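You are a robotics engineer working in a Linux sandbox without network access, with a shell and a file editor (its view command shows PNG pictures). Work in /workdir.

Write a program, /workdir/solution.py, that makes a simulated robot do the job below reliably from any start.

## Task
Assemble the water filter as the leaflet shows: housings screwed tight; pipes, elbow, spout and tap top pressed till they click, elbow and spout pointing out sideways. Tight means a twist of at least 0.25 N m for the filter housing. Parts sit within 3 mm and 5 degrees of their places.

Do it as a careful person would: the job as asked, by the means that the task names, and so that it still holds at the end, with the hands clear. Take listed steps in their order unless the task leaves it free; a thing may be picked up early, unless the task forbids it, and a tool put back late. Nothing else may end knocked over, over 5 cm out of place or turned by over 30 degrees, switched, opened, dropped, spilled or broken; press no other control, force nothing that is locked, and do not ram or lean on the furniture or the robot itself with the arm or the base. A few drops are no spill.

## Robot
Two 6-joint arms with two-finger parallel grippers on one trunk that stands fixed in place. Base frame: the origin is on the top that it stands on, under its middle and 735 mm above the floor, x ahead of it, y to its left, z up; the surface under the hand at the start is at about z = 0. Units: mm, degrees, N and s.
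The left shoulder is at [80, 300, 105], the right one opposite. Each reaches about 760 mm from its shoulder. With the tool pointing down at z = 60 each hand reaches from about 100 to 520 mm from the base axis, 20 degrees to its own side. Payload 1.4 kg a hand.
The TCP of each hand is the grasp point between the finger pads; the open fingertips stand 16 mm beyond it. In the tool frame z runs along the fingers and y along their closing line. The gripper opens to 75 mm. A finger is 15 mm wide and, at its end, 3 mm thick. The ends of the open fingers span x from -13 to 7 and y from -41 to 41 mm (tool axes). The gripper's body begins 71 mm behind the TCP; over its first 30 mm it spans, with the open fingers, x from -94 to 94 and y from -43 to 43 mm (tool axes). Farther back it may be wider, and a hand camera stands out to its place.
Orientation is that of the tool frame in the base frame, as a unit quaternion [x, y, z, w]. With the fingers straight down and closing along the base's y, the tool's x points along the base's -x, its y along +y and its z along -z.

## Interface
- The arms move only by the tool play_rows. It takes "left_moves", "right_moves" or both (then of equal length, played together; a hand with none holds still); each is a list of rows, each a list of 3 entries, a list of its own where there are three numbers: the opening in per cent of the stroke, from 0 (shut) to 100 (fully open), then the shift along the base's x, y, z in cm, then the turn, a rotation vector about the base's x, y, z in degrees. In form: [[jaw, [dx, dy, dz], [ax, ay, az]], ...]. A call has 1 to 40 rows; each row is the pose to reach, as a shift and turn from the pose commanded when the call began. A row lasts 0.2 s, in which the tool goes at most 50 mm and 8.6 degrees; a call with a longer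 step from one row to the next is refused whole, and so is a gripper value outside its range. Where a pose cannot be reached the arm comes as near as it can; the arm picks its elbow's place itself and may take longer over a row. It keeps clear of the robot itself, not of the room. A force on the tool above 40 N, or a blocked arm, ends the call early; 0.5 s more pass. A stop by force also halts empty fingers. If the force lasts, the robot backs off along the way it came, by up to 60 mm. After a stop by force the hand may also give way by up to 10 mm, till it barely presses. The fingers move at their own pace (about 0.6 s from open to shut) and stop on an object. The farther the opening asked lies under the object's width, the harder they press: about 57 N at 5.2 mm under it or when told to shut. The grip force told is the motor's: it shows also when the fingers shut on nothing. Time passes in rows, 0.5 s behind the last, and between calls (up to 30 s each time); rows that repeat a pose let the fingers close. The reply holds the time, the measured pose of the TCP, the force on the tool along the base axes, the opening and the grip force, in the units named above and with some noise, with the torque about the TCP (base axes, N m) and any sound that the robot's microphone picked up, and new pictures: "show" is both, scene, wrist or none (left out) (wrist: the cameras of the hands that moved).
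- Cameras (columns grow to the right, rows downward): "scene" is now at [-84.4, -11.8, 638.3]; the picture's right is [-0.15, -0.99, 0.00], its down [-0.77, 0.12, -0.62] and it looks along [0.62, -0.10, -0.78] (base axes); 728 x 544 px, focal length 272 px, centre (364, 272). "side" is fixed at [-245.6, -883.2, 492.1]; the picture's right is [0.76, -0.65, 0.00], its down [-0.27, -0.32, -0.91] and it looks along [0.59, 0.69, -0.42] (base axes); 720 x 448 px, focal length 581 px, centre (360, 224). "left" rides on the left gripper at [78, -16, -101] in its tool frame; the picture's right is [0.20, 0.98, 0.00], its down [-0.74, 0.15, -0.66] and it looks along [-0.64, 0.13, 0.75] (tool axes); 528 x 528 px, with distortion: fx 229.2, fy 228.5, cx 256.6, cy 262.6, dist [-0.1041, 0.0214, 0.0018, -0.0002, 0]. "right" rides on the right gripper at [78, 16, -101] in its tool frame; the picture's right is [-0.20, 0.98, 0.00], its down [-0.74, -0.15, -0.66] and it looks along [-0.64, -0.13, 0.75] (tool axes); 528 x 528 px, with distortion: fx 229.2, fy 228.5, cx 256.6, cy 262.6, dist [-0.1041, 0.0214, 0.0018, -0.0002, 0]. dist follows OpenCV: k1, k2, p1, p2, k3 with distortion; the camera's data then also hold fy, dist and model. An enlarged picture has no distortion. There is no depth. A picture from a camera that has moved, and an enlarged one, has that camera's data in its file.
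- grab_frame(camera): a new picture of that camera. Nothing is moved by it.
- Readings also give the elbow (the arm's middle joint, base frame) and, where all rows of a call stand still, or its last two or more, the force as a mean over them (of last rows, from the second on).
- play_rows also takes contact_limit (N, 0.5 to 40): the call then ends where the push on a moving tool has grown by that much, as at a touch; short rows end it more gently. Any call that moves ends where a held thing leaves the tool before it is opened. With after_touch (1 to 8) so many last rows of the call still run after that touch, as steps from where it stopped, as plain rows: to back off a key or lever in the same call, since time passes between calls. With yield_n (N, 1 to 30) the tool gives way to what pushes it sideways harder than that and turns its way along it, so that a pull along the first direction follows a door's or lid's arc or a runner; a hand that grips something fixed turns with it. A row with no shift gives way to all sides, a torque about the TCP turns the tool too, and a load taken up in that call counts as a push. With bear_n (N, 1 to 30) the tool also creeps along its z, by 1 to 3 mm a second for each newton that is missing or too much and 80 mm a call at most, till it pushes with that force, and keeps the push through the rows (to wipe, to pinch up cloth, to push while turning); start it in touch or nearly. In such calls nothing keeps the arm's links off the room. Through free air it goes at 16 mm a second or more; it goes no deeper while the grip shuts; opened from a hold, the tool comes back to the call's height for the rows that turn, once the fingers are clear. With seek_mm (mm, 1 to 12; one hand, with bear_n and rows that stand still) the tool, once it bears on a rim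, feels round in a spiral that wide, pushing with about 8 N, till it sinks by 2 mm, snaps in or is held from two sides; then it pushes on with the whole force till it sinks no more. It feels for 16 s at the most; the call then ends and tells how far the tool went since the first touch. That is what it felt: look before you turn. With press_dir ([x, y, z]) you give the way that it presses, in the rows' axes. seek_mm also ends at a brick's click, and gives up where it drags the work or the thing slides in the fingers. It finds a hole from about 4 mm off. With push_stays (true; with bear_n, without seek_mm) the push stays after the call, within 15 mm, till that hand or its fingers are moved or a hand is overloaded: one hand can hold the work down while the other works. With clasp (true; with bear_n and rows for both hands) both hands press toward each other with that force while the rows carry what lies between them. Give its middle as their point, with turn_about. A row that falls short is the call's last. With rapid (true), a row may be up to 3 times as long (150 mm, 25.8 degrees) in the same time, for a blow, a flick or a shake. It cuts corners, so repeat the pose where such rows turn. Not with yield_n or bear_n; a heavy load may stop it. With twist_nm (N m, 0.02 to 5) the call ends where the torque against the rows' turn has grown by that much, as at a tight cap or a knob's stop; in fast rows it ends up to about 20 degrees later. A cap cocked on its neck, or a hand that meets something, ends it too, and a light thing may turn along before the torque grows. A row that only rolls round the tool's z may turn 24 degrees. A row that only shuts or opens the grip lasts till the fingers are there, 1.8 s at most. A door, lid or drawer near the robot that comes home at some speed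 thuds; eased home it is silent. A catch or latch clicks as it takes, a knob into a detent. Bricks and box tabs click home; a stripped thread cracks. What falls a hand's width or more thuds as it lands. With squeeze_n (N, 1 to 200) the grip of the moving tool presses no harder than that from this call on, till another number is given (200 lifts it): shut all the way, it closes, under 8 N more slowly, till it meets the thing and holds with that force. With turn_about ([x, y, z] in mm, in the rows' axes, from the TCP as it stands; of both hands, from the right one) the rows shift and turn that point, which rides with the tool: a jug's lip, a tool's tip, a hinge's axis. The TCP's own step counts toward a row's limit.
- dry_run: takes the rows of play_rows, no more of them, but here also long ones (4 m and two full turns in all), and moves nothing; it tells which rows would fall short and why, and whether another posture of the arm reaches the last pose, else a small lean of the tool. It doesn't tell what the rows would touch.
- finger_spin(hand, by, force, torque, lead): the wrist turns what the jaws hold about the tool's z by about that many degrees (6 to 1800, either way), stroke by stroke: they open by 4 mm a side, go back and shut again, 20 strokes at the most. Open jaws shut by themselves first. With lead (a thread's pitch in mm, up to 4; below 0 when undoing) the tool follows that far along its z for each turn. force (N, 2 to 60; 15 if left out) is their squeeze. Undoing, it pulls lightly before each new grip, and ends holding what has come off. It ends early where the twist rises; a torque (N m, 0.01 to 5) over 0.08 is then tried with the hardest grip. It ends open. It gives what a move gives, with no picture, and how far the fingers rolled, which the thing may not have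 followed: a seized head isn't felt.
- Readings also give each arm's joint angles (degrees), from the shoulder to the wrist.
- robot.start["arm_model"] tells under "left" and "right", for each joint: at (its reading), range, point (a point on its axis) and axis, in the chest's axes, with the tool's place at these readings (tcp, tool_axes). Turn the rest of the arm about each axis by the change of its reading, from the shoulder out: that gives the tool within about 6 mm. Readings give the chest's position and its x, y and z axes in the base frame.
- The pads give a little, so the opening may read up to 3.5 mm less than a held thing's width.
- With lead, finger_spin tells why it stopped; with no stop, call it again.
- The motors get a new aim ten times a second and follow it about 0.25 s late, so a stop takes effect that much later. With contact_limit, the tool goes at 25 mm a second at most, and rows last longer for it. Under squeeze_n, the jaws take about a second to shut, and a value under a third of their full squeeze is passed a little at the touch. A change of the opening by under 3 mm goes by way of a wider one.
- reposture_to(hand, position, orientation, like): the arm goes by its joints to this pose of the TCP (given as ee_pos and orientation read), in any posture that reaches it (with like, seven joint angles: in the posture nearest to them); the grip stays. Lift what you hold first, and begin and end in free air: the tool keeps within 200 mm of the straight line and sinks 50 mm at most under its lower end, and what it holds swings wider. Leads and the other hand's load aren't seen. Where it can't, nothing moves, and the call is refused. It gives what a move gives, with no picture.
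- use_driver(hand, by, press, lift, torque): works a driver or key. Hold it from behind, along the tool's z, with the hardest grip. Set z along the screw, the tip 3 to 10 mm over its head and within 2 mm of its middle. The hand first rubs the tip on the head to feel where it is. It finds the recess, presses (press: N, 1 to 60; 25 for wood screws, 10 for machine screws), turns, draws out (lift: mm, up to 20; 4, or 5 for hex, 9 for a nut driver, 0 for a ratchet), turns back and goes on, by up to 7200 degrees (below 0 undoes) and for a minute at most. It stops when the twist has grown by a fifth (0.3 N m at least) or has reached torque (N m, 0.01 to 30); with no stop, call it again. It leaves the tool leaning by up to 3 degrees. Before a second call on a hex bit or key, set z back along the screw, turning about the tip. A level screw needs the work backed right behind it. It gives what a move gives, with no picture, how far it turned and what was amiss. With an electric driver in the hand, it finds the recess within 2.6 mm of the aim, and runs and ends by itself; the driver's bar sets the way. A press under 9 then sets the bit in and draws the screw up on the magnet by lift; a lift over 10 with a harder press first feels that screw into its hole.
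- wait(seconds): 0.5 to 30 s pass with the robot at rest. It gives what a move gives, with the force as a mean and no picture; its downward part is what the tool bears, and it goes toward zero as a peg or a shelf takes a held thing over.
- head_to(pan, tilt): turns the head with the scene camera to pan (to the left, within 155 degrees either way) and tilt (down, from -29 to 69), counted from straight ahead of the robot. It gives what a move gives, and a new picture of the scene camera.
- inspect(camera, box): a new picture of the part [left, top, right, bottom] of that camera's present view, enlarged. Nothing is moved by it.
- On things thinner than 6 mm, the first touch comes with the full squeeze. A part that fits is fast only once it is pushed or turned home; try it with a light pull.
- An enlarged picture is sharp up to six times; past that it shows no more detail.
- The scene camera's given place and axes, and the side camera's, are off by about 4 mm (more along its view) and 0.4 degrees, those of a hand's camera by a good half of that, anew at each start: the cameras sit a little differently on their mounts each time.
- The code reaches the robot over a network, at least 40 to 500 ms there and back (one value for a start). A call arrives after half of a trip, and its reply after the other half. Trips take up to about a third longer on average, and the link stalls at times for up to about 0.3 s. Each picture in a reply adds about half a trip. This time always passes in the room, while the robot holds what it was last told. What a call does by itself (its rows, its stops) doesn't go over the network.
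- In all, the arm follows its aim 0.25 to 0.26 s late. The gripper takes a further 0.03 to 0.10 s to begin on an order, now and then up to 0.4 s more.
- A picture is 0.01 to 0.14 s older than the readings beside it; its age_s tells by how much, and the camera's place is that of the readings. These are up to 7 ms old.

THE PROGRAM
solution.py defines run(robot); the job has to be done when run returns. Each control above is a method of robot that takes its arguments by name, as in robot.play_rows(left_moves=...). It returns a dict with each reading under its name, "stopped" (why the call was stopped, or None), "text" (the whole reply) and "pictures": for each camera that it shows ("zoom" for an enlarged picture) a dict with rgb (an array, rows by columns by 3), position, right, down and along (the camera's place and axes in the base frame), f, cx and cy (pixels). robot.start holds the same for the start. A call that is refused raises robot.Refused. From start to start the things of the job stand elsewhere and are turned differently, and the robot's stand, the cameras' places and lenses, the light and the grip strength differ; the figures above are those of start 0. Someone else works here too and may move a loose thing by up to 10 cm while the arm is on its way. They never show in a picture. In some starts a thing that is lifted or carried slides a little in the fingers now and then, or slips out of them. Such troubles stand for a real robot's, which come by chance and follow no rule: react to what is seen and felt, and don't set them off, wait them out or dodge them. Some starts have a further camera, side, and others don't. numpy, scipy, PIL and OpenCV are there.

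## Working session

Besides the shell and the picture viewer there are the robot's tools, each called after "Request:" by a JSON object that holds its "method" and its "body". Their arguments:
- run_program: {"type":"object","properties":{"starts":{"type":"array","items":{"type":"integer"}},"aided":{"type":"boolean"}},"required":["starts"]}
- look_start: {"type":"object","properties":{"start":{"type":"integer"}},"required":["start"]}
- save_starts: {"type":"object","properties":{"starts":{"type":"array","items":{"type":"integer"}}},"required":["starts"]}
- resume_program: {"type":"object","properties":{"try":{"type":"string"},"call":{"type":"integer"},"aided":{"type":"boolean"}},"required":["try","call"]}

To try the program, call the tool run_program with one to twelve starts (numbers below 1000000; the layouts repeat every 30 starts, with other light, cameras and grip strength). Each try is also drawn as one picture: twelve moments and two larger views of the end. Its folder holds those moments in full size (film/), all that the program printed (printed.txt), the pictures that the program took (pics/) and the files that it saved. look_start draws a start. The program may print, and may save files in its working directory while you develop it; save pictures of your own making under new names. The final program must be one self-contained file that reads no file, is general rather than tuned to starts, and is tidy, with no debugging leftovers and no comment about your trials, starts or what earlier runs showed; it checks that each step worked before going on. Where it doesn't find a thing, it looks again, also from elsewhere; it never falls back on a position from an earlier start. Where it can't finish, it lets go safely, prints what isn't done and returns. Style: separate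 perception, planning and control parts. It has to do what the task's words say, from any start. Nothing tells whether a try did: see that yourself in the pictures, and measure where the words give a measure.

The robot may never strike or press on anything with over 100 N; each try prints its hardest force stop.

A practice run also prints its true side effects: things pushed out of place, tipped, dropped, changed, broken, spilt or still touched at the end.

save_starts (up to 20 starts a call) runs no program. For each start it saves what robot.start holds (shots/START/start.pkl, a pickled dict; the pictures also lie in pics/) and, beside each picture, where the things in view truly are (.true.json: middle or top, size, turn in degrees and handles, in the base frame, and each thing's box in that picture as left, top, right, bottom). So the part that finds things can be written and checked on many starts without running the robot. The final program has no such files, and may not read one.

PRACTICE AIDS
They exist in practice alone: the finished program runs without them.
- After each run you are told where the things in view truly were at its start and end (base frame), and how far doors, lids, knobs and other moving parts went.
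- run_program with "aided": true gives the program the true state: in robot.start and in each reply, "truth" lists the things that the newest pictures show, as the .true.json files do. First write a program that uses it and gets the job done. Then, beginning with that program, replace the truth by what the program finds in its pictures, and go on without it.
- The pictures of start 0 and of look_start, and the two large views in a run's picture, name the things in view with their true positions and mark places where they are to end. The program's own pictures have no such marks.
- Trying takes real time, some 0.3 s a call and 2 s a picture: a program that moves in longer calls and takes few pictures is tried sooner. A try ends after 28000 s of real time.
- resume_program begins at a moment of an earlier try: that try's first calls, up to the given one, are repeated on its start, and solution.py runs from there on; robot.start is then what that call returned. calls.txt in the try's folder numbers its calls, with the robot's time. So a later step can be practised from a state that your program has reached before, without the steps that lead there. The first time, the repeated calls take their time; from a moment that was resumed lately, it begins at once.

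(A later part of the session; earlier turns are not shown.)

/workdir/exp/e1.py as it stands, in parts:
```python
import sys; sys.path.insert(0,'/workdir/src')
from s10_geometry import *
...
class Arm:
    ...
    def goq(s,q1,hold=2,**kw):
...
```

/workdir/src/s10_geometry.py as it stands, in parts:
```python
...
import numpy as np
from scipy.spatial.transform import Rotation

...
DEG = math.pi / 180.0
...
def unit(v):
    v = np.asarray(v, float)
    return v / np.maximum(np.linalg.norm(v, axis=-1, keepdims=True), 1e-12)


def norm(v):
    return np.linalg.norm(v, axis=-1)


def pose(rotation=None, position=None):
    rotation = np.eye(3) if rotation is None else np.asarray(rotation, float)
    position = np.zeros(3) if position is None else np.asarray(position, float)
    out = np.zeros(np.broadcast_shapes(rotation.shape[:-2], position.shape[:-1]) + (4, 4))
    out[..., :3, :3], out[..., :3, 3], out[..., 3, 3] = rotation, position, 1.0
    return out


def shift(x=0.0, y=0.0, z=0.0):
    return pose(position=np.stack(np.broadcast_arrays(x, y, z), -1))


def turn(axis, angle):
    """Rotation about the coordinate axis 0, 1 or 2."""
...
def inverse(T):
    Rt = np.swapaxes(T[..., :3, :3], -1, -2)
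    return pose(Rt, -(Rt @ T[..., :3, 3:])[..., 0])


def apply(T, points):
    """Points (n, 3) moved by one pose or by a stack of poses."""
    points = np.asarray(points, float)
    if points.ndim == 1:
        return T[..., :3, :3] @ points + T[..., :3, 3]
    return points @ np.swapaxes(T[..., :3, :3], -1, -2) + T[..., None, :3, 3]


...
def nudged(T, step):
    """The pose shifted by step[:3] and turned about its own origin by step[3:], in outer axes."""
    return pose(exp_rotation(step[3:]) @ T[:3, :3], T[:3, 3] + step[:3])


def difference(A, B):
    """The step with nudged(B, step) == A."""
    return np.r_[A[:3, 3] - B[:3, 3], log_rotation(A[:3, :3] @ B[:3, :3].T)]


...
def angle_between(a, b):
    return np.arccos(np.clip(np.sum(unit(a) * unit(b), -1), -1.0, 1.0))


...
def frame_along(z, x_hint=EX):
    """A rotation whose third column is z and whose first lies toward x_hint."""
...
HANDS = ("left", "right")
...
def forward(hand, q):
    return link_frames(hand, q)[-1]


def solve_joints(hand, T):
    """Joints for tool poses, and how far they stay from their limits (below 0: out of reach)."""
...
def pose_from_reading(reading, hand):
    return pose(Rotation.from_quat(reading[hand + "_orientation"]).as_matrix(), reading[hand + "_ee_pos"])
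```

```bash
cd /workdir; cat > src/s20_shapes.py <<'E'
from s10_geometry import *  #DEV

# ======================================================================================
# SHAPES: every part is a set of round solids, which is all that the edge fitter needs.
# ======================================================================================

ANY, NEUTRAL, RED, GREEN, BLUE, ORANGE, WHITE, BLACK = range(8)


def rod(a, b, radius, tint, end_radius=None, bore=0.0, rims=(1, 1), bores=(1, 1), clear=False):
    """A cylinder or cone from a to b; a number stands for a point on the z axis."""
    a, b = (np.array([0.0, 0.0, p]) if np.isscalar(p) else np.array(p, float) for p in (a, b))
    return dict(a=a, b=b, ra=radius, rb=radius if end_radius is None else end_radius, bore=bore,
                tint=tint, rims=rims, bores=bores if bore else (0, 0), clear=clear)


class Rods:
    """Round solids as arrays, for sight lines and distances."""

    def __init__(self, a, b, radius, bore):
        self.a, self.b = np.reshape(a, (-1, 3)), np.reshape(b, (-1, 3))
        self.radius, self.bore = np.asarray(radius, float), np.asarray(bore, float)
        self.length, self.axis = norm(self.b - self.a), unit(self.b - self.a)

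    @staticmethod
    def joined(groups):
        groups = [Rods([], [], [], [])] + list(groups)
        return Rods(*(np.concatenate([getattr(g, k) for g in groups]) for k in ("a", "b", "radius", "bore")))

    def moved(self, T):
        return Rods(apply(T, self.a), apply(T, self.b), self.radius, self.bore)

    def subset(self, keep):
        return Rods(self.a[keep], self.b[keep], self.radius[keep], self.bore[keep])

    def hide(self, points, eye):
        """Which points lie behind a solid, seen from the eye."""
        if not len(self.a) or not len(points):
            return np.zeros(len(points), bool)
        ray, start = points - eye, eye - self.a
        along, height = ray @ self.axis.T, np.sum(start * self.axis, 1)
        along = np.where(np.abs(along) < 1e-6, 1e-6, along)
        t0, t1 = -height / along, (self.length - height) / along
        a = np.maximum(np.sum(ray * ray, 1)[:, None] - along ** 2, 1e-9)
        middle = -(ray @ start.T - along * height) / a
        miss = np.sum(start * start, 1) - height ** 2 - a * middle ** 2
        half = np.sqrt(np.maximum(self.radius ** 2 - miss, 0.0) / a)
        enter = np.maximum(np.maximum(np.minimum(t0, t1), middle - half), 0.0)
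        leave = np.minimum(np.minimum(np.maximum(t0, t1), middle + half), 1.0)
        hole = np.sqrt(np.maximum(self.bore ** 2 - miss, 0.0) / a)
        return ((leave > enter) & ((enter < middle - hole) | (leave > middle + hole))).any(1)

    def distance(self, points):
        """Signed distance of points (n, 3) from each solid (n, solids); bores count as filled."""
        height = points @ self.axis.T - np.sum(self.a * self.axis, 1)
        square = np.sum(points ** 2, 1)[:, None] - 2 * points @ self.a.T + np.sum(self.a ** 2, 1)
        out = np.sqrt(np.maximum(square - height ** 2, 0.0)) - self.radius
        over = np.abs(height - self.length / 2) - self.length / 2
        return np.hypot(np.maximum(out, 0.0), np.maximum(over, 0.0)) + np.minimum(np.maximum(out, over), 0.0)


class Block:
    """A convex solid, as the half spaces normal . x <= offset."""

    def __init__(self, normals, offsets):
        self.normals, self.offsets = np.asarray(normals, float), np.asarray(offsets, float)

    @staticmethod
    def box(low, high):
        return Block(np.r_[np.eye(3), -np.eye(3)], np.r_[high, -np.asarray(low, float)])

    @staticmethod
    def hull(corners):
        planes = np.unique(ConvexHull(corners).equations.round(5), axis=0)
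        return Block(planes[:, :3], -planes[:, 3])

    def moved(self, T):
        normals = self.normals @ T[:3, :3].T
        return Block(normals, self.offsets + normals @ T[:3, 3])

    def hide(self, points, eye):
        speed, room = (points - eye) @ self.normals.T, self.offsets - self.normals @ eye
        t = room / np.where(np.abs(speed) < 1e-9, 1e-9, speed)
        return np.where(speed < -1e-9, t, 0.0).max(1).clip(0.0) < np.where(speed < -1e-9, 1.0, t).min(1).clip(None, 1.0)

    def distance(self, points):
        return (points @ self.normals.T - self.offsets).max(1)


class Shape:
    """The solids of a part, and its straight edges as (a, b, outward, tint)."""

    def __init__(self, solids, lines=(), blocks=()):
        self.solids, self.lines, self.blocks = solids, lines, blocks
        get = lambda key: np.array([s[key] for s in solids])
        self.rods = Rods(get("a"), get("b"), (get("ra") + get("rb")) / 2, get("bore"))
        solid = ~get("clear")
        self.opaque = Rods(self.rods.a, self.rods.b, np.minimum(get("ra"), get("rb")), get("bore")).subset(solid)
        self._samples = {}
        self.skin = np.concatenate([self.samples(3.0)[0][k] for k in ("point",)])
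        self.middle = (self.skin.max(0) + self.skin.min(0)) / 2
        self.reach = norm(self.skin - self.middle).max()

    def samples(self, step):
        """Points on the creases, and stations along the round sides."""
        if step not in self._samples:
            creases, sides = [], []
            for s in self.solids:
                length, F = norm(s["b"] - s["a"]), frame_along(s["b"] - s["a"])
                for end, centre, outer, cap in ((0, s["a"], s["ra"], -F[:, 2]), (1, s["b"], s["rb"], F[:, 2])):
                    for radius, way, used in ((outer, 1.0, s["rims"][end]), (s["bore"], -1.0, s["bores"][end])):
                        if used:
                            n = max(8, int(2 * math.pi * radius / step))
                            t = (np.arange(n) + 0.5) * 2 * math.pi / n
                            radial = np.c_[np.cos(t), np.sin(t)] @ F[:, :2].T
                            creases.append(np.c_[centre + radius * radial, np.cross(F[:, 2], radial), way * radial,
                                                 np.tile(cap, (n, 1)), np.full(n, s["tint"])])
                n = max(1, round(length / step))
                if length > 1.8:
                    t = ((np.arange(n) + 0.5) / n)[:, None]
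                    sides.append(np.c_[s["a"] + t * (s["b"] - s["a"]), np.tile(F[:, 2], (n, 1)),
                                       s["ra"] + t * (s["rb"] - s["ra"]), np.full(n, (s["rb"] - s["ra"]) / length),
                                       np.full(n, s["tint"])])
            for a, b, outward, cap, tint in self.lines:
                a, b = np.array(a, float), np.array(b, float)
                n = max(2, int(norm(b - a) / step / 2))
                creases.append(np.c_[a + ((np.arange(n) + 0.5) / n)[:, None] * (b - a),
                                     np.tile(np.r_[unit(b - a), outward, cap, tint], (n, 1))])
            c, s = np.concatenate(creases), np.concatenate(sides)
            self._samples[step] = (
                dict(point=c[:, :3], tangent=c[:, 3:6], side=c[:, 6:9], cap=c[:, 9:12], tint=c[:, 12].astype(int)),
                dict(centre=s[:, :3], axis=s[:, 3:6], radius=s[:, 6:7], slope=s[:, 7:8], tint=s[:, 8].astype(int)))
        return self._samples[step]

    def outline(self, eye, step):
        """The edges seen from the eye (part frame): points, tangents, outward directions, tints, and
        whether they bound the solid."""
        crease, side = self.samples(step)
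        sight = unit(eye - crease["point"])
        side_seen, cap_seen = np.sum(sight * crease["side"], 1) > 0, np.sum(sight * crease["cap"], 1) > 0
        keep = side_seen | cap_seen
        to_eye = eye - side["centre"]
        to_eye = to_eye - side["axis"] * np.sum(to_eye * side["axis"], 1, keepdims=True)
        cosine = np.minimum(side["radius"] / np.maximum(norm(to_eye)[:, None], 1e-6), 1.0)
        front, across = unit(to_eye) * cosine, np.cross(side["axis"], unit(to_eye)) * np.sqrt(1 - cosine ** 2)
        seen = np.tile(cosine[:, 0] < 0.9, 2)
        radial = np.r_[front + across, front - across][seen]
        twice = lambda v: np.concatenate([v, v])[seen]
        points = np.r_[crease["point"][keep], twice(side["centre"]) + twice(side["radius"]) * radial]
        tangents = np.r_[crease["tangent"][keep], unit(twice(side["axis"]) + twice(side["slope"]) * radial)]
        outward = np.r_[unit(crease["side"] + crease["cap"])[keep], radial]
        lift = np.r_[crease["side"][keep] * 0.4, radial * 0.4]
        tints = np.r_[crease["tint"][keep], twice(side["tint"])]
        bounds = np.r_[(side_seen != cap_seen)[keep], np.ones(len(radial), bool)]
        probe = points + lift + 0.6 * unit(eye - points)
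        hidden = self.opaque.hide(probe, eye)
        for block in self.blocks:
            hidden |= block.hide(probe, eye)
        return tuple(v[~hidden] for v in (points, tangents, outward, tints, bounds))
E
sed -i 's/^from scipy.spatial.transform import Rotation/from scipy.spatial import ConvexHull\nfrom scipy.spatial.transform import Rotation/' src/s10_geometry.py
cat > src/s30_vision.py <<'E'
from s20_shapes import *  #DEV

# ======================================================================================
# PERCEPTION, LOW LEVEL: pictures, their edges and colours, and fitting shapes to them.
# ======================================================================================

BINS = 8


def ramp(value, low, high):
    return np.clip((value - low) / (high - low), 0.0, 1.0)


class View:
    """One picture with its camera. T (camera to world) may be replaced by a better estimate."""

    def __init__(self, picture, white=(1.0, 1.0, 1.0)):
        self.rgb = np.ascontiguousarray(picture["rgb"])
        u, _, vt = np.linalg.svd(np.stack([picture["right"], picture["down"], picture["along"]], 1))
        self.told = pose(u @ vt, picture["position"])
        self.T = self.told.copy()
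        self.f = np.array([picture["f"], picture.get("fy", picture["f"])], float)
        self.centre = np.array([picture["cx"], picture["cy"]], float) - 0.5
        self.dist = np.asarray(picture.get("dist", np.zeros(5)), float)
        self.size = np.array(self.rgb.shape[1::-1])
        self.white = np.asarray(white, np.float32)
        self.screens = []
        self._made = {}

    @property
    def eye(self):
        return self.T[:3, 3]

    def project(self, points):
        c = (points - self.T[:3, 3]) @ self.T[:3, :3]
        p = c[..., :2] / np.maximum(c[..., 2:], 1e-3)
        if self.dist.any():
            p = np.clip(p, -50.0, 50.0)
            k1, k2, p1, p2, _ = self.dist
            x, y = p[..., 0], p[..., 1]
            r2 = x * x + y * y
            scale = 1 + r2 * (k1 + k2 * r2)
            p = np.stack([x * scale + 2 * p1 * x * y + p2 * (r2 + 2 * x * x),
                          y * scale + 2 * p2 * x * y + p1 * (r2 + 2 * y * y)], -1)
        return p * self.f + self.centre

    def rays(self, pixels):
        p = (np.asarray(pixels, float).reshape(-1, 2) - self.centre) / self.f
        if self.dist.any():
            p = cv2.undistortPoints(p[:, None], np.eye(3), self.dist)[:, 0]
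        return unit(np.c_[p, np.ones(len(p))]) @ self.T[:3, :3].T

    def on_plane(self, pixels, height):
        rays = self.rays(pixels)
        return self.eye + rays * ((height - self.eye[2]) / np.minimum(rays[:, 2], -1e-3))[:, None]

    def pixel_size(self, point):
        """Millimetres per pixel at a point."""
        return max((point - self.eye) @ self.T[:3, 2], 20.0) / self.f[0]

    def inside(self, pixels, border=2):
        return ((pixels > border) & (pixels < self.size - 1 - border)).all(-1)

    def hidden(self, points, screens=()):
        """Which points are behind the robot (self.screens) or behind further solids."""
        out = np.zeros(len(points), bool)
        for screen in list(self.screens) + list(screens):
            out |= screen.hide(points, self.eye)
        return out

    def made(self, key, make):
        if key not in self._made:
            self._made[key] = make()
        return self._made[key]

    def release(self):
        self._made = {}

    def colours(self):
        return self.made("colours", lambda: cv2.GaussianBlur(self.rgb.astype(np.float32), (0, 0), 1.0) / self.white)

    def gradients(self):
        def make():
            level = cv2.log(self.colours() + 14.0)
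            grey = level.mean(2, keepdims=True)
            level = grey + 2.0 * cv2.GaussianBlur(level - grey, (0, 0), 0.8)
            return tuple(cv2.Sobel(level, cv2.CV_32F, dx, 1 - dx, scale=0.125 / math.sqrt(3)) for dx in (1, 0))
        return self.made("gradients", make)

    def tint(self, tint):
        return self.made(("tint", tint), lambda: tint_likeness(self.colours(), tint))

    def edge_maps(self, spread):
        """For each direction of the normal, how strong an edge lies within spread pixels."""
        def crests():
            gx, gy = self.gradients()
            xx, yy, xy = (cv2.GaussianBlur(cv2.transform(p, np.ones((1, 3), np.float32)), (0, 0), 1.0)
                          for p in (gx * gx, gy * gy, gx * gy))
            size, twice = cv2.cartToPolar(xx - yy, 2 * xy)
            strength = np.sqrt(size)
            nx, ny = cv2.polarToCart(np.full_like(twice, 1.5), twice / 2)
            x, y = np.meshgrid(*(np.arange(n, dtype=np.float32) for n in self.size))
            beside = np.maximum(*(cv2.remap(strength, x + s * nx, y + s * ny, cv2.INTER_LINEAR) for s in (1, -1)))
            return np.where(strength >= beside, saturate(strength), 0.0).astype(np.float32), twice

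        def make():
            strength, twice = self.made("crests", crests)
            disc = cv2.getStructuringElement(cv2.MORPH_ELLIPSE, (2 * spread + 1,) * 2)
            maps = np.empty((BINS,) + strength.shape, np.uint8)
            for k in range(BINS):
                match = strength * ramp(np.cos(twice - np.float32(2 * math.pi * k / BINS)), 0.55, 0.88)
                maps[k] = cv2.blur(cv2.dilate((255 * match).astype(np.uint8), disc), (spread + 1 | 1,) * 2)
            return maps
        return self.made(("edges", spread), make)


def saturate(strength):
    """Edge contrast (log brightness per pixel) as a share from 0 to 1."""
    square = np.maximum(strength - 0.004, 0.0) ** 2
    return square / (square + 0.016 ** 2)


def tint_likeness(colours, tint):
    """How well white-balanced colours (..., 3) suit a tint, from 0 to 1."""
    r, g, b = (colours[..., k] + 4.0 for k in range(3))
    if tint == RED:
        return ramp(r / np.maximum(g, b), 1.45, 2.0) * ramp(g / b, 1.75, 1.4)
    if tint == GREEN:
        return ramp(g / np.maximum(r, b), 1.15, 1.45)
    if tint == BLUE:
        return ramp(b / r, 1.35, 1.9) * ramp(b / g, 1.1, 1.3)
    if tint == ORANGE:
        return ramp(r / g, 1.35, 1.6) * ramp(g / b, 1.4, 1.8)
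    if tint == ANY:
        return np.ones_like(r)
    neutral = ramp(r / b, 1.42, 1.22) * ramp(b / r, 1.6, 1.3) * ramp(g / np.maximum(r, b), 1.25, 1.1)
    if tint == WHITE:
        return neutral * ramp(g, 35.0, 70.0)
    if tint == BLACK:
        return neutral * ramp(g, 95.0, 60.0)
    return neutral


def sample(image, pixels):
    pixels = pixels.astype(np.float32)
    return cv2.remap(image, pixels[..., 0], pixels[..., 1], cv2.INTER_LINEAR, borderMode=cv2.BORDER_REPLICATE)


class Outline:
    """The visible edge points of a shape in a view."""

    def __init__(self, view, shape, T, screens=(), spacing=5.0):
        size = view.pixel_size(apply(T, shape.middle))
        step = 2.0 ** (round(2 * math.log2(np.clip(spacing * size, 0.7, 8.0))) / 2)
        local, tangents, outward, tints, bounds = shape.outline(apply(inverse(T), view.eye), step)
        points, R = apply(T, local), T[:3, :3]
        around = view.project(points[:, None] + 0.1 * np.r_[np.zeros((1, 3)), np.eye(3)])
        pixels, slopes = around[:, 0], (around[:, 1:] - around[:, :1]) / 0.1
        along = np.einsum("nk,nkj->nj", tangents @ R.T, slopes)
        normals = unit(np.c_[along[:, 1], -along[:, 0]])
        pull = np.einsum("nkj,nj->nk", slopes, normals)
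        flip = np.where(np.sum(pull * (outward @ R.T), 1) < 0, -1.0, 1.0)[:, None]
        weights = np.clip(norm(along) * size, 0.15, 1.0)
        keep = view.inside(pixels) & ((points - view.eye) @ view.T[:3, 2] > 10.0)
        keep[keep] = ~view.hidden(points[keep] + 1.5 * unit(view.eye - points[keep]), screens)
        self.view, self.share = view, weights[keep].sum() / max(weights.sum(), 1e-6)
        self.local, self.points, self.pixels = local[keep], points[keep], pixels[keep]
        self.normals, self.pull = (normals * flip)[keep], (pull * flip)[keep]
        self.tints, self.bounds, self.weights = tints[keep], bounds[keep], weights[keep]

    def __len__(self):
        return len(self.pixels)

    def edges(self, span):
        """Edge crests along each normal within span pixels: offsets and how far they can be trusted."""
        steps = np.arange(-span - 1, span + 2)
        pixels = self.pixels[:, None] + steps[:, None] * self.normals[:, None]
        gx, gy = (sample(g, pixels) for g in self.view.gradients())
        nx, ny = (self.normals[:, k, None, None].astype(np.float32) for k in (0, 1))
        across, along = norm(gx * nx + gy * ny), norm(gx * ny - gy * nx)
        before, here, after = across[:, :-2], across[:, 1:-1], across[:, 2:]
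        crest = (here > before) & (here >= after)
        offsets = steps[1:-1] + np.where(crest, (after - before) / np.maximum(2 * (2 * here - before - after), 1e-9), 0)
        trust = crest * saturate(here) * ramp(along[:, 1:-1] / (here + 1e-9), 0.9, 0.4)
        colours = sample(self.view.colours(), pixels[:, 1:-1] - 2.0 * self.normals[:, None])
        for tint in set(self.tints.tolist()) - {ANY}:
            rows = self.tints == tint
            trust[rows] *= 0.15 + 0.85 * tint_likeness(colours[rows], tint)
        return offsets, trust

    def support(self, slack=1.5):
        """For each point, how well an edge of the picture runs through it."""
        if not len(self):
            return np.zeros(0)
        offsets, trust = self.edges(int(2 * slack) + 1)
        return (trust * np.exp(-0.5 * (offsets / slack) ** 2)).max(1)

    def score(self, slack=1.5):
        weights = self.weights * np.where(self.bounds, 1.0, 0.5)
        return float(weights @ self.support(slack) / (weights.sum() + 3.0))

    def search(self, shifts, spread):
        """The edge score for each shift (pixels) of the whole outline."""
        if not len(self):
            return np.zeros(len(shifts))
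        maps = self.view.edge_maps(spread)
        bins = np.round(np.arctan2(self.normals[:, 1], self.normals[:, 0]) / math.pi * BINS).astype(np.int32) % BINS
        width, height = self.view.size
        x, y = (np.round(self.pixels[:, k]).astype(np.int32) + np.round(shifts[:, k, None]).astype(np.int32)
                for k in (0, 1))
        found = maps.reshape(-1)[(bins * height + y.clip(0, height - 1)) * width + x.clip(0, width - 1)]
        found[(x < 0) | (x >= width) | (y < 0) | (y >= height)] = 60
        weights = (self.weights * np.where(self.bounds, 1.0, 0.5)).astype(np.float32)
        return found @ weights / (255 * (weights.sum() + 3.0))


def information(shift_mm, turn_deg, axes=np.eye(3)):
    """Inverse covariance of a pose step from standard deviations along and about the given axes."""
    out = np.zeros((6, 6))
    out[:3, :3] = axes @ np.diag(np.broadcast_to(shift_mm, 3).astype(float) ** -2) @ axes.T
    out[3:, 3:] = axes @ np.diag((np.broadcast_to(turn_deg, 3) * DEG) ** -2) @ axes.T
    return out


def fit_pose(T, outlines_at, expected, firmness, widths=(6.0, 3.0, 1.5, 1.0)):
    """Moves the pose T till the outlines that it gives lie on edges, held toward the expected pose.
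    Returns the pose and the information that the pictures gave."""
    gained = np.zeros((6, 6))
    for width in widths:
        terms = []
        for outline in outlines_at(T):
            if len(outline) > 3:
                slopes = np.c_[outline.pull, np.cross(outline.points - T[:3, 3], outline.pull)]
                terms.append((slopes, outline.weights) + outline.edges(int(2.5 * width) + 2))
        if not terms:
            break
        slopes, weights, offsets, trust = (np.concatenate(v) for v in zip(*terms))
        rows, columns = np.nonzero(trust > 0.02)
        offsets, trust = offsets[rows, columns], trust[rows, columns]
        step, away = np.zeros(6), difference(T, expected)
        for sigma in width * np.array([1.0, 1.0, 0.8, 0.8, 0.65, 0.65]):
            belief = trust * np.exp(-0.5 * ((offsets - (slopes @ step)[rows]) / sigma) ** 2)
            total = np.bincount(rows, belief, len(slopes))
            aim = np.bincount(rows, belief * offsets, len(slopes)) / (total + 1e-9)
            weighted = slopes.T * (weights * total / (total + 0.15) / (2.0 * sigma) ** 2)
            gained = weighted @ slopes
            step = np.linalg.solve(gained + firmness, weighted @ aim - firmness @ away)
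        T = nudged(T, step)
    return T, gained
E
cat > exp/dev.py <<'E'
import sys; sys.path.insert(0,'/workdir/src')
import json, pickle, glob
from s30_vision import *
from PIL import Image
def load(f):
    d=json.load(open(f.replace('.png','.json'))); d['rgb']=np.array(Image.open(f).convert('RGB')); return View(d)
def draw(view,outlines,scale=1,box=None,img=None):
    im=cv2.resize(view.rgb,None,fx=scale,fy=scale,interpolation=cv2.INTER_CUBIC) if img is None else img
    for o in outlines:
        s=o.support()
        for p,v in zip(o.pixels,s):
            cv2.circle(im,tuple(np.round(((p+.5)*scale-.5)*8).astype(int).tolist()),8,(0,255,0) if v>.4 else (255,0,255),-1,cv2.LINE_AA,3)
    if box is not None:
        b=(np.array(box)*scale).astype(int).clip(0); im=im[b[1]:b[3],b[0]:b[2]]
    return im
def sheet(ims,out,cols,w):
    ims=[cv2.resize(i,(w,max(1,int(i.shape[0]*w/i.shape[1]))),interpolation=cv2.INTER_AREA if i.shape[1]>w else cv2.INTER_CUBIC) for i in ims]
    h=max(i.shape[0] for i in ims); M=np.zeros((h*((len(ims)+cols-1)//cols),w*cols,3),np.uint8)
    for k,i in enumerate(ims): M[(k//cols)*h:(k//cols)*h+i.shape[0],(k%cols)*w:(k%cols+1)*w]=i
    Image.fromarray(M).save(out)
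E
cat > exp/basefit.py <<'E'
from dev import *
P0=dict(H=30,ny=30,nr=24,ni=20,nh=18,pr=5,ph=31,sy=-42,sr=9,si=4,sh=12,ex=-140,spx=135,spy=30,spr=11,spi=5.5,sph=14,tx=135,ty=-40,tr=11,th=5,tsr=4,tsh=20,n0=-110,n1=-25,n2=60,s0=-87.5,s1=-47.5,s2=-2.5,s3=37.5,ey=-42,bx=165,by=70)
def base_shape(p):
    s=[]
    for x in (p['n0'],p['n1'],p['n2']):
        s+=[rod((x,p['ny'],0),(x,p['ny'],p['nh']),p['nr'],NEUTRAL,bore=p['ni'],bores=(0,1)),rod((x,p['ny'],0),(x,p['ny'],p['ph']),p['pr'],NEUTRAL,rims=(0,1))]
    for x,y in [(p['ex'],p['ey'])]+[(p['s%d'%k],p['sy']) for k in range(4)]:
        s.append(rod((x,y,0),(x,y,p['sh']),p['sr'],NEUTRAL,bore=p['si'],bores=(0,1)))
    s.append(rod((p['spx'],p['spy'],0),(p['spx'],p['spy'],p['sph']),p['spr'],NEUTRAL,bore=p['spi'],bores=(0,1)))
    s.append(rod((p['tx'],p['ty'],0),(p['tx'],p['ty'],p['th']),p['tr'],NEUTRAL))
    s.append(rod((p['tx'],p['ty'],p['th']),(p['tx'],p['ty'],p['tsh']),p['tsr'],ANY,rims=(0,1)))
    return Shape(s)
def coarse(view,shape,T):
    best=(-1,)
    g=np.arange(-36,37,2); sh=np.stack(np.meshgrid(g,g),-1).reshape(-1,2).astype(float)
    T0=view.T.copy(); c=T[:3,3]
    for roll in np.arange(-6,6.1,1.5):
      for dz in (-12,0,12):
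        w=unit(c-T0[:3,3]); view.T=nudged(T0,np.r_[w*dz,w*roll*DEG]); o=Outline(view,shape,T,spacing=4)
        s=o.search(sh,2); k=s.argmax()
        if s[k]>best[0]:
            u=view.project(c); a=view.rays(u)[0]; b=view.rays(u+sh[k])[0]
            best=(s[k],nudged(view.T,np.r_[0,0,0,np.cross(b,a)]))
    view.T=best[1]; return best[0]
if __name__=='__main__':
  sh=base_shape(P0); out=[]; ims=[]
  for run,y in (('004_start1',102),('004_start8',2),('004_start14',-98)):
    B=shift(350,y,42)@turn(2,-90*DEG)
    for h,q,r in pickle.load(open(f'runs/{run}/log.pkl','rb')):
        v=View(r['pictures'][h]); t=time.time()
        if len(Outline(v,sh,B))<60: continue
        s0=coarse(v,sh,B)
        T,G=fit_pose(B,lambda T:[Outline(v,sh,T,spacing=3)],B,information(30,10),(4,3,2,1.5,1,1))
        v.T=B@inverse(T)@v.T; o=Outline(v,sh,B,spacing=3)
        d=difference(v.T,v.told); 
        out.append((run,h,B,v.T.copy(),{k:x for k,x in r.items()},o.score(1)))
        if len(out)%12==0: print(run,h,round(s0,2),round(o.score(1),2),d[:3].round(1),(d[3:]/DEG).round(1),round(time.time()-t,2)); ims.append(draw(v,[o],2,np.r_[o.pixels.mean(0)-150,o.pixels.mean(0)+150]))
  pickle.dump(out,open('exp/basefit.pkl','wb')); sheet(ims[:6],'v/a.png',3,480); print(np.percentile([o[-1] for o in out],[5,25,50,75]))
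E
python3 exp/basefit.py
```

```text
004_start1 left 0.63 0.4 [-21.1 -18.4  -6.1] [ 0.1 -2.8  2.9] 0.15
004_start1 left 0.68 0.49 [-2.3  1.4 -0.2] [-0.   1.1  1.3] 0.17
004_start1 right 0.66 0.49 [-5.1  0.2  1.3] [-2.6  1.3 -0. ] 0.16
004_start1 right 0.69 0.51 [11.3  1.9  0.7] [-4.9  0.5  1. ] 0.23
004_start8 left 0.7 0.44 [ 5.1 -4.9 -1.9] [ 2.6  0.7 -0.8] 0.2
004_start8 left 0.68 0.44 [ 15.7 -14.1  10. ] [3.4 3.7 1.2] 0.21
004_start8 right 0.61 0.51 [-3.5  0.1  3.2] [ 0.1 -0.5 -0.9] 0.23
004_start8 right 0.68 0.47 [-18.4  14.7  -7.3] [-0.2 -3.6 -1.8] 0.17
004_start14 left 0.67 0.49 [-9.9 -1.4  1.6] [-0.7 -0.6  2.9] 0.22
004_start14 left 0.69 0.49 [-6.4  7.1 -2.8] [ 0.2 -0.1  1.5] 0.2
004_start14 right 0.65 0.37 [ -7.1 -13.  -19.1] [-1.2 -3.   1. ] 0.19
004_start14 right 0.61 0.41 [-9.1  8.9  6.8] [-1.4  1.8 -1.7] 0.16
[0.37364738 0.43879854 0.47055317 0.4929913 ]
```

View /workdir/v/a.png

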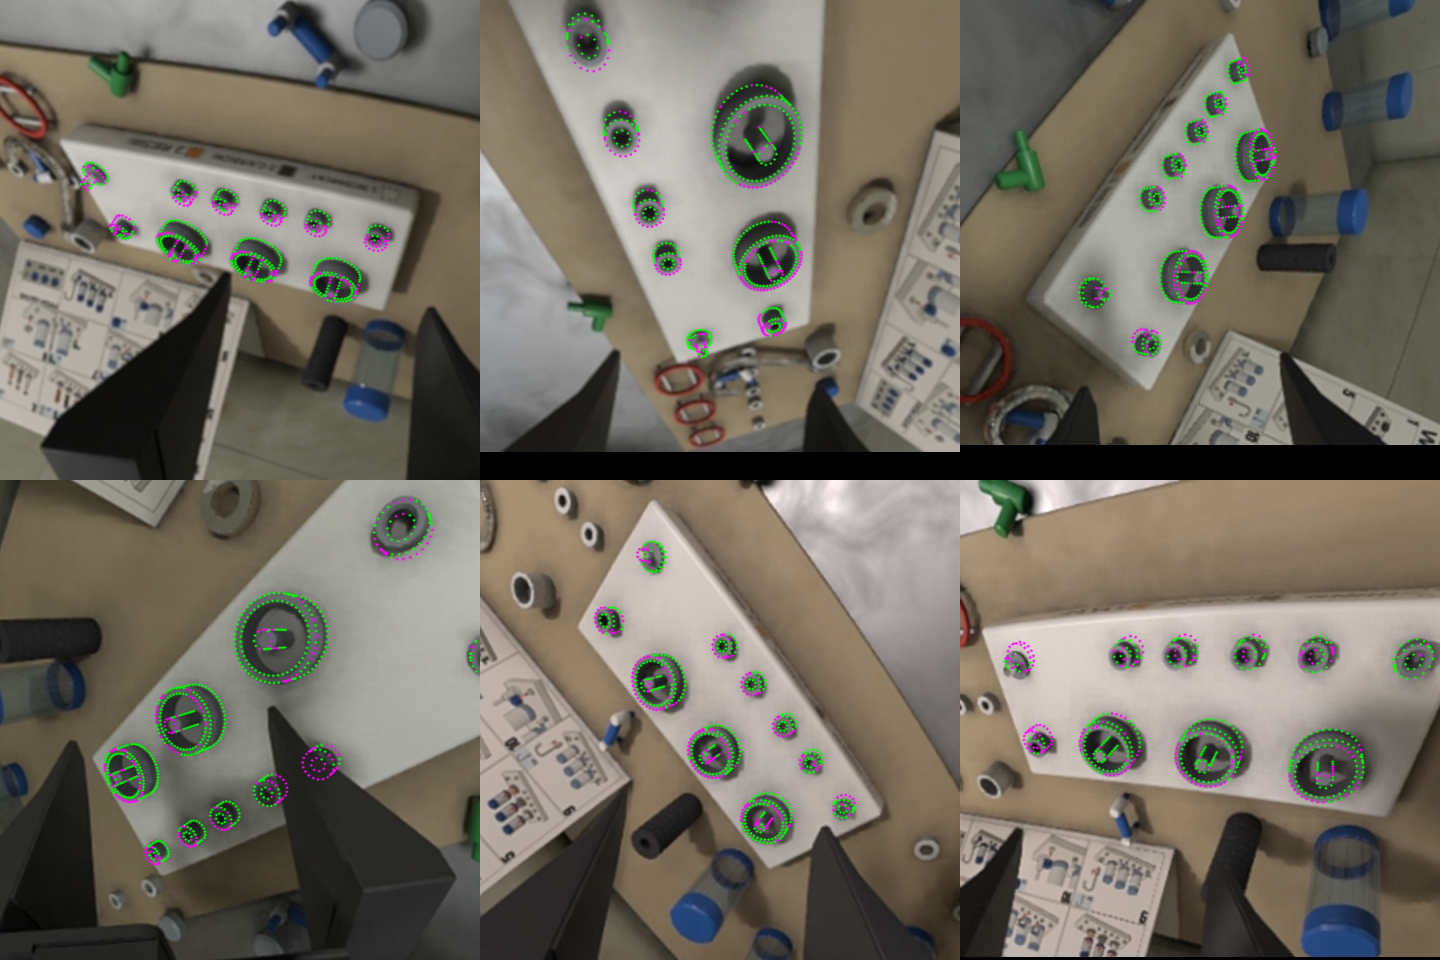

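```bash
cd /workdir; cat > exp/e2.py <<'E'
import sys; sys.path.insert(0,'/workdir/exp')
from dev import *
from e1 import Arm
def run(robot):
    rng=np.random.default_rng(2); log=[]
    truth=robot.start['truth']
    arms={h:Arm(robot,h) for h in HANDS}
    def settle(a,q,**kw): return a.goq(q,**kw)
    for h in HANDS:
        a=arms[h]; q=solve_joints(h,a.cmd)[0]; q[1]=-10*DEG;q[2]=80*DEG;q[3]=70*DEG; a.goq(q); q[0]=(20 if h=='left' else -30)*DEG; q[4:]=0; a.goq(q); a.park=q
    T=[(t['name'],np.array(t['centre']),max(t['size'])) for t in truth]
    B=T[0][1]
    if B[1]==102:
        tg={'left':[T[i] for i in (0,0,0,2,5,8,3,6,13,14)]+[('baseL',B+[0,80,5],170)]*2+[('holder',np.array([262,300,18]),40)],
            'right':[T[i] for i in (0,0,1,10,15,4)]+[('baseR',B+[0,-80,5],170)]*2+[('elbow',np.array([226,22,12]),45),('spout',np.array([385,-150,25]),190),('tap',np.array([455,-243,22]),35),('bigholder',np.array([440,-140,25]),40)]}
    else:
        tg={'left':[t for t in T if t[0] in('filter housing','grey top guide') and t[1][2]<40],'right':[t for t in T if t[0] in ('blue link pipe','chrome trim ring')]}
    for h in HANDS:
        a=arms[h]; C=inverse(pose_from_reading(robot.start,h))@View(robot.start['pictures'][h]).told
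        for name,P,size in tg[h]:
          dirs=[]
          for rep in range(1 if name.startswith(('base','filter base')) else 2):
            Q=rng.uniform([-1.5,-.7,.6,-1.,-.9,-1.9],[1.5,1.1,2.4,1.45,.9,1.9],(60000,6)); Ts=forward(h,Q); c=Ts@C; v=apply(inverse(c),P)
            ok=(solve_joints(h,Ts)[1]>.07)&(Ts[:,2,3]>160)&(c[:,2,3]>175)&(Ts[:,0,3]<440)&(c[:,0,3]>170)&(Ts[:,0,3]>170)&(Ts[:,2,2]<-.2)&(v[:,2]>0)&(abs(v[:,0]/v[:,2])<.3)&(v[:,1]/v[:,2]<-.25)&(v[:,1]/v[:,2]>-.65)&(norm(v)<330)&(abs(Ts[:,1,3])<600)
            for d in dirs: ok&=angle_between(c[:,:3,3]-P,d)>35*DEG
            q0=solve_joints(h,a.cmd)[0]; got=None
            for i in np.nonzero(ok)[0][np.argsort(norm(Q[ok]-q0))]:
                Pp=forward(h,q0+(Q[i]-q0)*np.linspace(0,1,20)[:,None])
                if Pp[:,2,3].min()>155 and (Pp@C)[:,2,3].min()>170 and Pp[:,0,3].max()<460 and (Pp@C)[1:,0,3].min()>120: got=i; break
            if got is None: continue
            dirs.append(c[got,:3,3]-P); r=a.goq(Q[got]); u=v[got,:2]/v[got,2]; u=u*229*(1-.1*u@u)+[257,263]
            w=max(44,229*size/norm(v[got])*.62+22); u=u.clip(w,528-w)
            z=robot.inspect(camera=h,box=[int(u[0]-w),int(u[1]-w),int(u[0]+w),int(u[1]+w)])
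            log.append((name,h,P,z['pictures']['zoom'],{k:x for k,x in r.items() if k!='pictures'}))
        q=solve_joints(h,a.cmd)[0]; a.goq(np.r_[q[0],a.park[1:]]); a.goq(a.park)
    if B[1]==102:
        a=arms['right']; S=View(robot.start['pictures']['side'])
        for q,jaw in (([0,10,95,75,0,0],100),([0,10,95,75,0,-90],100),([0,10,95,75,0,-90],0),([0,10,95,75,0,90],50)):
            a.jaw=jaw; r=a.goq(np.array(q)*DEG,hold=5,show='wrist'); log.append(('fingers','right',None,r['pictures']['right'],{k:x for k,x in r.items() if k!='pictures'}))
            u=S.project(apply(a.cmd,[0,0,-110])); z=robot.inspect(camera='side',box=[int(u[0]-150),int(u[1]-100),int(u[0]+150),int(u[1]+100)])
            log.append(('gripper','right',None,z['pictures']['zoom'],{k:x for k,x in r.items() if k!='pictures'}))
        r=robot.dry_run(right_moves=[[100,[0,0,5],[0,0,0]],[100,[0,0,30],[0,0,0]]]); print(r)
    pickle.dump(log,open('log.pkl','wb')); print(len(log))
E
cp exp/e2.py solution.py
```

```text
(no output)
```

Request:
{"method": "run_program", "body": {"starts": [1,16,19], "aided": true}}

```text
start 1: the program ran to its end; ended at 130 s after 89 calls; force stops 0; side effects: none; picture: runs/005_start1/film.png
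truly, at the start (base frame, mm): filter base middle [350.0, 102.0, 43.0], turned -90.0 degrees; red seal ring middle [270.0, -123.0, 23.0], turned -90.0 degrees; white sediment cartridge middle [231.0, 523.0, 62.0], turned 135.0 degrees; grey top guide middle [222.0, 321.0, 24.0], turned 90.0 degrees; red seal ring middle [270.0, -208.0, 23.0], turned -90.0 degrees; black carbon cartridge middle [524.0, 209.0, 62.0], turned -4.0 degrees; grey top guide middle [176.0, 217.0, 12.0], turned 104.0 degrees; red seal ring middle [270.0, -293.0, 23.0], turned -90.0 degrees; orange resin cartridge middle [196.0, 439.0, 50.0], turned -143.0 degrees; grey top guide middle [397.0, 493.0, 24.0], turned 118.0 degrees; chrome trim ring middle [481.0, 28.0, 18.0], turned 151.0 degrees; filter housing middle [407.0, 591.0, 60.0], turned 45.0 degrees; filter housing middle [505.0, 515.0, 72.0], turned -100.0 degrees; filter housing middle [513.0, 278.0, 72.0], turned -77.0 degrees; blue link pipe middle [191.0, 171.0, 18.0], turned -131.0 degrees; blue link pipe middle [332.0, -150.0, 24.0], turned 17.0 degrees
truly, at the end (base frame, mm): filter base middle [350.0, 102.0, 43.0], turned -90.0 degrees; red seal ring middle [270.0, -123.0, 23.0], turned -90.0 degrees; white sediment cartridge middle [231.0, 523.0, 62.0], turned 135.0 degrees; grey top guide middle [222.0, 321.0, 24.0], turned 90.0 degrees; red seal ring middle [270.0, -208.0, 23.0], turned -90.0 degrees; black carbon cartridge middle [524.0, 209.0, 62.0], turned -4.0 degrees; grey top guide middle [176.0, 217.0, 12.0], turned 104.0 degrees; red seal ring middle [270.0, -293.0, 23.0], turned -90.0 degrees; orange resin cartridge middle [196.0, 439.0, 50.0], turned -143.0 degrees; grey top guide middle [397.0, 493.0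, 24.0], turned 118.0 degrees; chrome trim ring middle [481.0, 28.0, 18.0], turned 151.0 degrees; filter housing middle [407.0, 591.0, 60.0], turned 45.0 degrees; filter housing middle [505.0, 515.0, 72.0], turned -100.0 degrees; filter housing middle [513.0, 278.0, 72.0], turned -77.0 degrees; blue link pipe middle [191.0, 171.0, 18.0], turned -131.0 degrees; blue link pipe middle [332.0, -150.0, 24.0], turned 17.0 degrees
)', 'right hand would fall short': 'row 2 (row 2: joint 4 at its end (1 is at the shoulder); short by 245.0 mm and 0.0 degrees; no clear posture reaches the last pose from here)', 'truth': [{'name': 'filter base', 'centre': [350.0, 102.0, 43.0], 'size': [330.0, 140.0, 61.0], 'yaw': -90.0, 'tilt': 0, 'foot_top_z': [12.0, 73.0]}, {'name': 'red seal ring', 'centre': [270.0, -123.0, 23.0], 'size': [59.0, 59.0, 5.0], 'yaw': -90.0, 'tilt': 0, 'foot_top_z': [20.0, 25.0]}, {'name': 'white sediment cartridge', 'centre': [231.0, 523.0, 62.0], 'size': [36.0, 36.0, 100.0], 'yaw': 135.0, 'tilt': 0, 'foot_top_z': [12.0, 112.0]}, {'name': 'grey top guide', 'centre': [222.0, 321.0, 24.0], 'size': [32.0, 32.0, 23.0], 'yaw': 90.0, 'tilt': 0, 'foot_top_z': [12.0, 35.0]}, {'name': 'red seal ring', 'centre': [270.0, -208.0, 23.0], 'size': [59.0, 59.0, 5.0], 'yaw': -90.0, 'tilt': 0, 'foot_top_z': [20.0, 25.0]}, {'name': 'black carbon cartridge', 'centre': [524.0, 209.0, 62.0], 'size': [36.0, 36.0, 100.0], 'yaw': -4.0, 'tilt': 0, 'foot_top_z': [12.0, 112.0]}, {'name': 'grey top guide', 'centre': [176.0, 217.0, 12.0], 'size': [32.0, 32.0, 23.0], 'yaw': 104.0, 'tilt': 0, 'foot_top_z': [0.0, 23.0]}, {'name': 'red seal ring', 'centre': [270.0, -293.0, 23.0], 'size': [59.0, 59.0, 5.0], 'yaw': -90.0, 'tilt': 0, 'foot_top_z': [20.0, 25.0]}, {'name': 'orange resin cartridge', 'centre':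 [196.0, 439.0, 50.0], 'size': [36.0, 36.0, 100.0], 'yaw': -143.0, 'tilt': 0, 'foot_top_z': [0.0, 100.0]}, {'name': 'grey top guide', 'centre': [397.0, 493.0, 24.0], 'size': [32.0, 32.0, 23.0], 'yaw': 118.0, 'tilt': 0, 'foot_top_z': [12.0, 35.0]}, {'name': 'chrome trim ring', 'centre': [481.0, 28.0, 18.0], 'size': [40.0, 40.0, 12.0], 'yaw': 151.0, 'tilt': 0, 'foot_top_z': [12.0, 24.0]}, {'name': 'filter housing', 'centre': [407.0, 591.0, 60.0], 'size': [56.0, 56.0, 119.0], 'yaw': 45.0, 'tilt': 0, 'foot_top_z': [0.0, 119.0]}, {'name': 'filter housing', 'centre': [505.0, 515.0, 72.0], 'size': [56.0, 56.0, 119.0], 'yaw': -100.0, 'tilt': 0, 'foot_top_z': [12.0, 131.0]}, {'name': 'filter housing', 'centre': [513.0, 278.0, 72.0], 'size': [56.0, 56.0, 119.0], 'yaw': -77.0, 'tilt': 0, 'foot_top_z': [12.0, 131.0]}, {'name': 'blue link pipe', 'centre': [191.0, 171.0, 18.0], 'size': [53.0, 13.0, 35.0], 'yaw': -131.0, 'tilt': 180, 'foot_top_z': [0.0, 35.0]}, {'name': 'blue link pipe', 'centre': [332.0, -150.0, 24.0], 'size': [53.0, 13.0, 35.0], 'yaw': 17.0, 'tilt': 90, 'foot_top_z': [10.0, 37.0]}], 'pictures': {}}
44

start 16: the program ran to its end; ended at 53 s after 32 calls; force stops 0; side effects: none; picture: runs/005_start16/film.png
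truly, at the start (base frame, mm): filter base middle [350.0, 52.0, 43.0], turned -90.0 degrees; red seal ring middle [270.0, -173.0, 23.0], turned -90.0 degrees; white sediment cartridge middle [161.0, 320.0, 18.0], turned -79.0 degrees; grey top guide middle [458.0, 266.0, 24.0], turned 163.0 degrees; red seal ring middle [270.0, -258.0, 23.0], turned -90.0 degrees; black carbon cartridge middle [173.0, 258.0, 50.0], turned 96.0 degrees; grey top guide middle [440.0, 538.0, 12.0], turned -74.0 degrees; red seal ring middle [270.0, -343.0, 23.0], turned -90.0 degrees; orange resin cartridge middle [529.0, 216.0, 62.0], turned -122.0 degrees; grey top guide middle [236.0, 523.0, 16.0], turned -3.0 degrees; chrome trim ring middle [181.0, -225.0, 6.0], turned -100.0 degrees; filter housing middle [303.0, 589.0, 28.0], turned -178.0 degrees; filter housing middle [433.0, 436.0, 72.0], turned -60.0 degrees; filter housing middle [132.0, 79.0, 28.0], turned -86.0 degrees; blue link pipe middle [411.0, -253.0, 30.0], turned -176.0 degrees; blue link pipe middle [195.0, -358.0, 18.0], turned 171.0 degrees
truly, at the end (base frame, mm): filter base middle [350.0, 52.0, 43.0], turned -90.0 degrees; red seal ring middle [270.0, -173.0, 23.0], turned -90.0 degrees; white sediment cartridge middle [161.0, 320.0, 18.0], turned -79.0 degrees; grey top guide middle [458.0, 266.0, 24.0], turned 163.0 degrees; red seal ring middle [270.0, -258.0, 23.0], turned -90.0 degrees; black carbon cartridge middle [173.0, 258.0, 50.0], turned 96.0 degrees; grey top guide middle [440.0, 538.0, 12.0], turned -74.0 degrees; red seal ring middle [270.0, -343.0, 23.0], turned -90.0 degrees; orange resin cartridge middle [529.0, 216.0, 62.0], turned -122.0 degrees; grey top guide middle [236.0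, 523.0, 16.0], turned -3.0 degrees; chrome trim ring middle [181.0, -225.0, 6.0], turned -100.0 degrees; filter housing middle [303.0, 589.0, 28.0], turned -178.0 degrees; filter housing middle [433.0, 436.0, 72.0], turned -60.0 degrees; filter housing middle [132.0, 79.0, 28.0], turned -86.0 degrees; blue link pipe middle [411.0, -253.0, 30.0], turned -176.0 degrees; blue link pipe middle [195.0, -358.0, 18.0], turned 171.0 degrees
12

start 19: the program ran to its end; ended at 44 s after 20 calls; force stops 0; side effects: none; picture: runs/005_start19/film.png
truly, at the start (base frame, mm): filter base middle [350.0, -48.0, 43.0], turned -90.0 degrees; red seal ring middle [270.0, -273.0, 23.0], turned -90.0 degrees; white sediment cartridge middle [358.0, 304.0, 62.0], turned -130.0 degrees; grey top guide middle [201.0, 324.0, 16.0], turned -90.0 degrees; red seal ring middle [270.0, -358.0, 23.0], turned -90.0 degrees; black carbon cartridge middle [433.0, 258.0, 62.0], turned 92.0 degrees; grey top guide middle [539.0, 231.0, 24.0], turned 113.0 degrees; red seal ring middle [270.0, -443.0, 23.0], turned -90.0 degrees; orange resin cartridge middle [168.0, 47.0, 18.0], turned -89.0 degrees; grey top guide middle [301.0, 453.0, 12.0], turned -162.0 degrees; chrome trim ring middle [445.0, -383.0, 18.0], turned -90.0 degrees; filter housing middle [330.0, 194.0, 72.0], turned -44.0 degrees; filter housing middle [529.0, 368.0, 72.0], turned -116.0 degrees; filter housing middle [542.0, -16.0, 72.0], turned -139.0 degrees; blue link pipe middle [174.0, -340.0, 18.0], turned 42.0 degrees; blue link pipe middle [210.0, -187.0, 14.0], turned -1.0 degrees
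truly, at the end (base frame, mm): filter base middle [350.0, -48.0, 43.0], turned -90.0 degrees; red seal ring middle [270.0, -273.0, 23.0], turned -90.0 degrees; white sediment cartridge middle [358.0, 304.0, 62.0], turned -130.0 degrees; grey top guide middle [201.0, 324.0, 16.0], turned -90.0 degrees; red seal ring middle [270.0, -358.0, 23.0], turned -90.0 degrees; black carbon cartridge middle [433.0, 258.0, 62.0], turned 92.0 degrees; grey top guide middle [539.0, 231.0, 24.0], turned 113.0 degrees; red seal ring middle [270.0, -443.0, 23.0], turned -90.0 degrees; orange resin cartridge middle [168.0, 47.0, 18.0], turned -89.0 degrees; grey top guide middle [301.0, 453.0, 12.0], turned -162.0 degrees; chrome trim ring middle [445.0, -383.0, 18.0], turned -90.0 degrees; filter housing middle [330.0, 194.0, 72.0], turned -44.0 degrees; filter housing middle [529.0, 368.0, 72.0], turned -116.0 degrees; filter housing middle [542.0, -16.0, 72.0], turned -139.0 degrees; blue link pipe middle [174.0, -340.0, 18.0], turned 42.0 degrees; blue link pipe middle [210.0, -187.0, 14.0], turned -1.0 degrees
6
```

```bash
cd /workdir
python3 - <<'E'
import sys; sys.path.insert(0,'exp')
from dev import *
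L=pickle.load(open('runs/005_start1/log.pkl','rb'))
print([(i,l[0][:9]) for i,l in enumerate(L)])
sheet([l[3]['rgb'] for l in L if l[0] not in('fingers','gripper','filter base')][:30],'v/a.png',6,264)
sheet([l[3]['rgb'] for l in L if l[0] in('gripper',)],'v/b.png',2,720)
E
```

```text
[(0, 'filter ba'), (1, 'filter ba'), (2, 'filter ba'), (3, 'white sed'), (4, 'white sed'), (5, 'black car'), (6, 'black car'), (7, 'orange re'), (8, 'orange re'), (9, 'grey top '), (10, 'filter ho'), (11, 'filter ho'), (12, 'blue link'), (13, 'baseL'), (14, 'baseL'), (15, 'holder'), (16, 'holder'), (17, 'filter ba'), (18, 'filter ba'), (19, 'red seal '), (20, 'red seal '), (21, 'chrome tr'), (22, 'chrome tr'), (23, 'blue link'), (24, 'blue link'), (25, 'red seal '), (26, 'red seal '), (27, 'baseR'), (28, 'baseR'), (29, 'elbow'), (30, 'spout'), (31, 'spout'), (32, 'tap'), (33, 'tap'), (34, 'bigholder'), (35, 'bigholder'), (36, 'fingers'), (37, 'gripper'), (38, 'fingers'), (39, 'gripper'), (40, 'fingers'), (41, 'gripper'), (42, 'fingers'), (43, 'gripper')]
```

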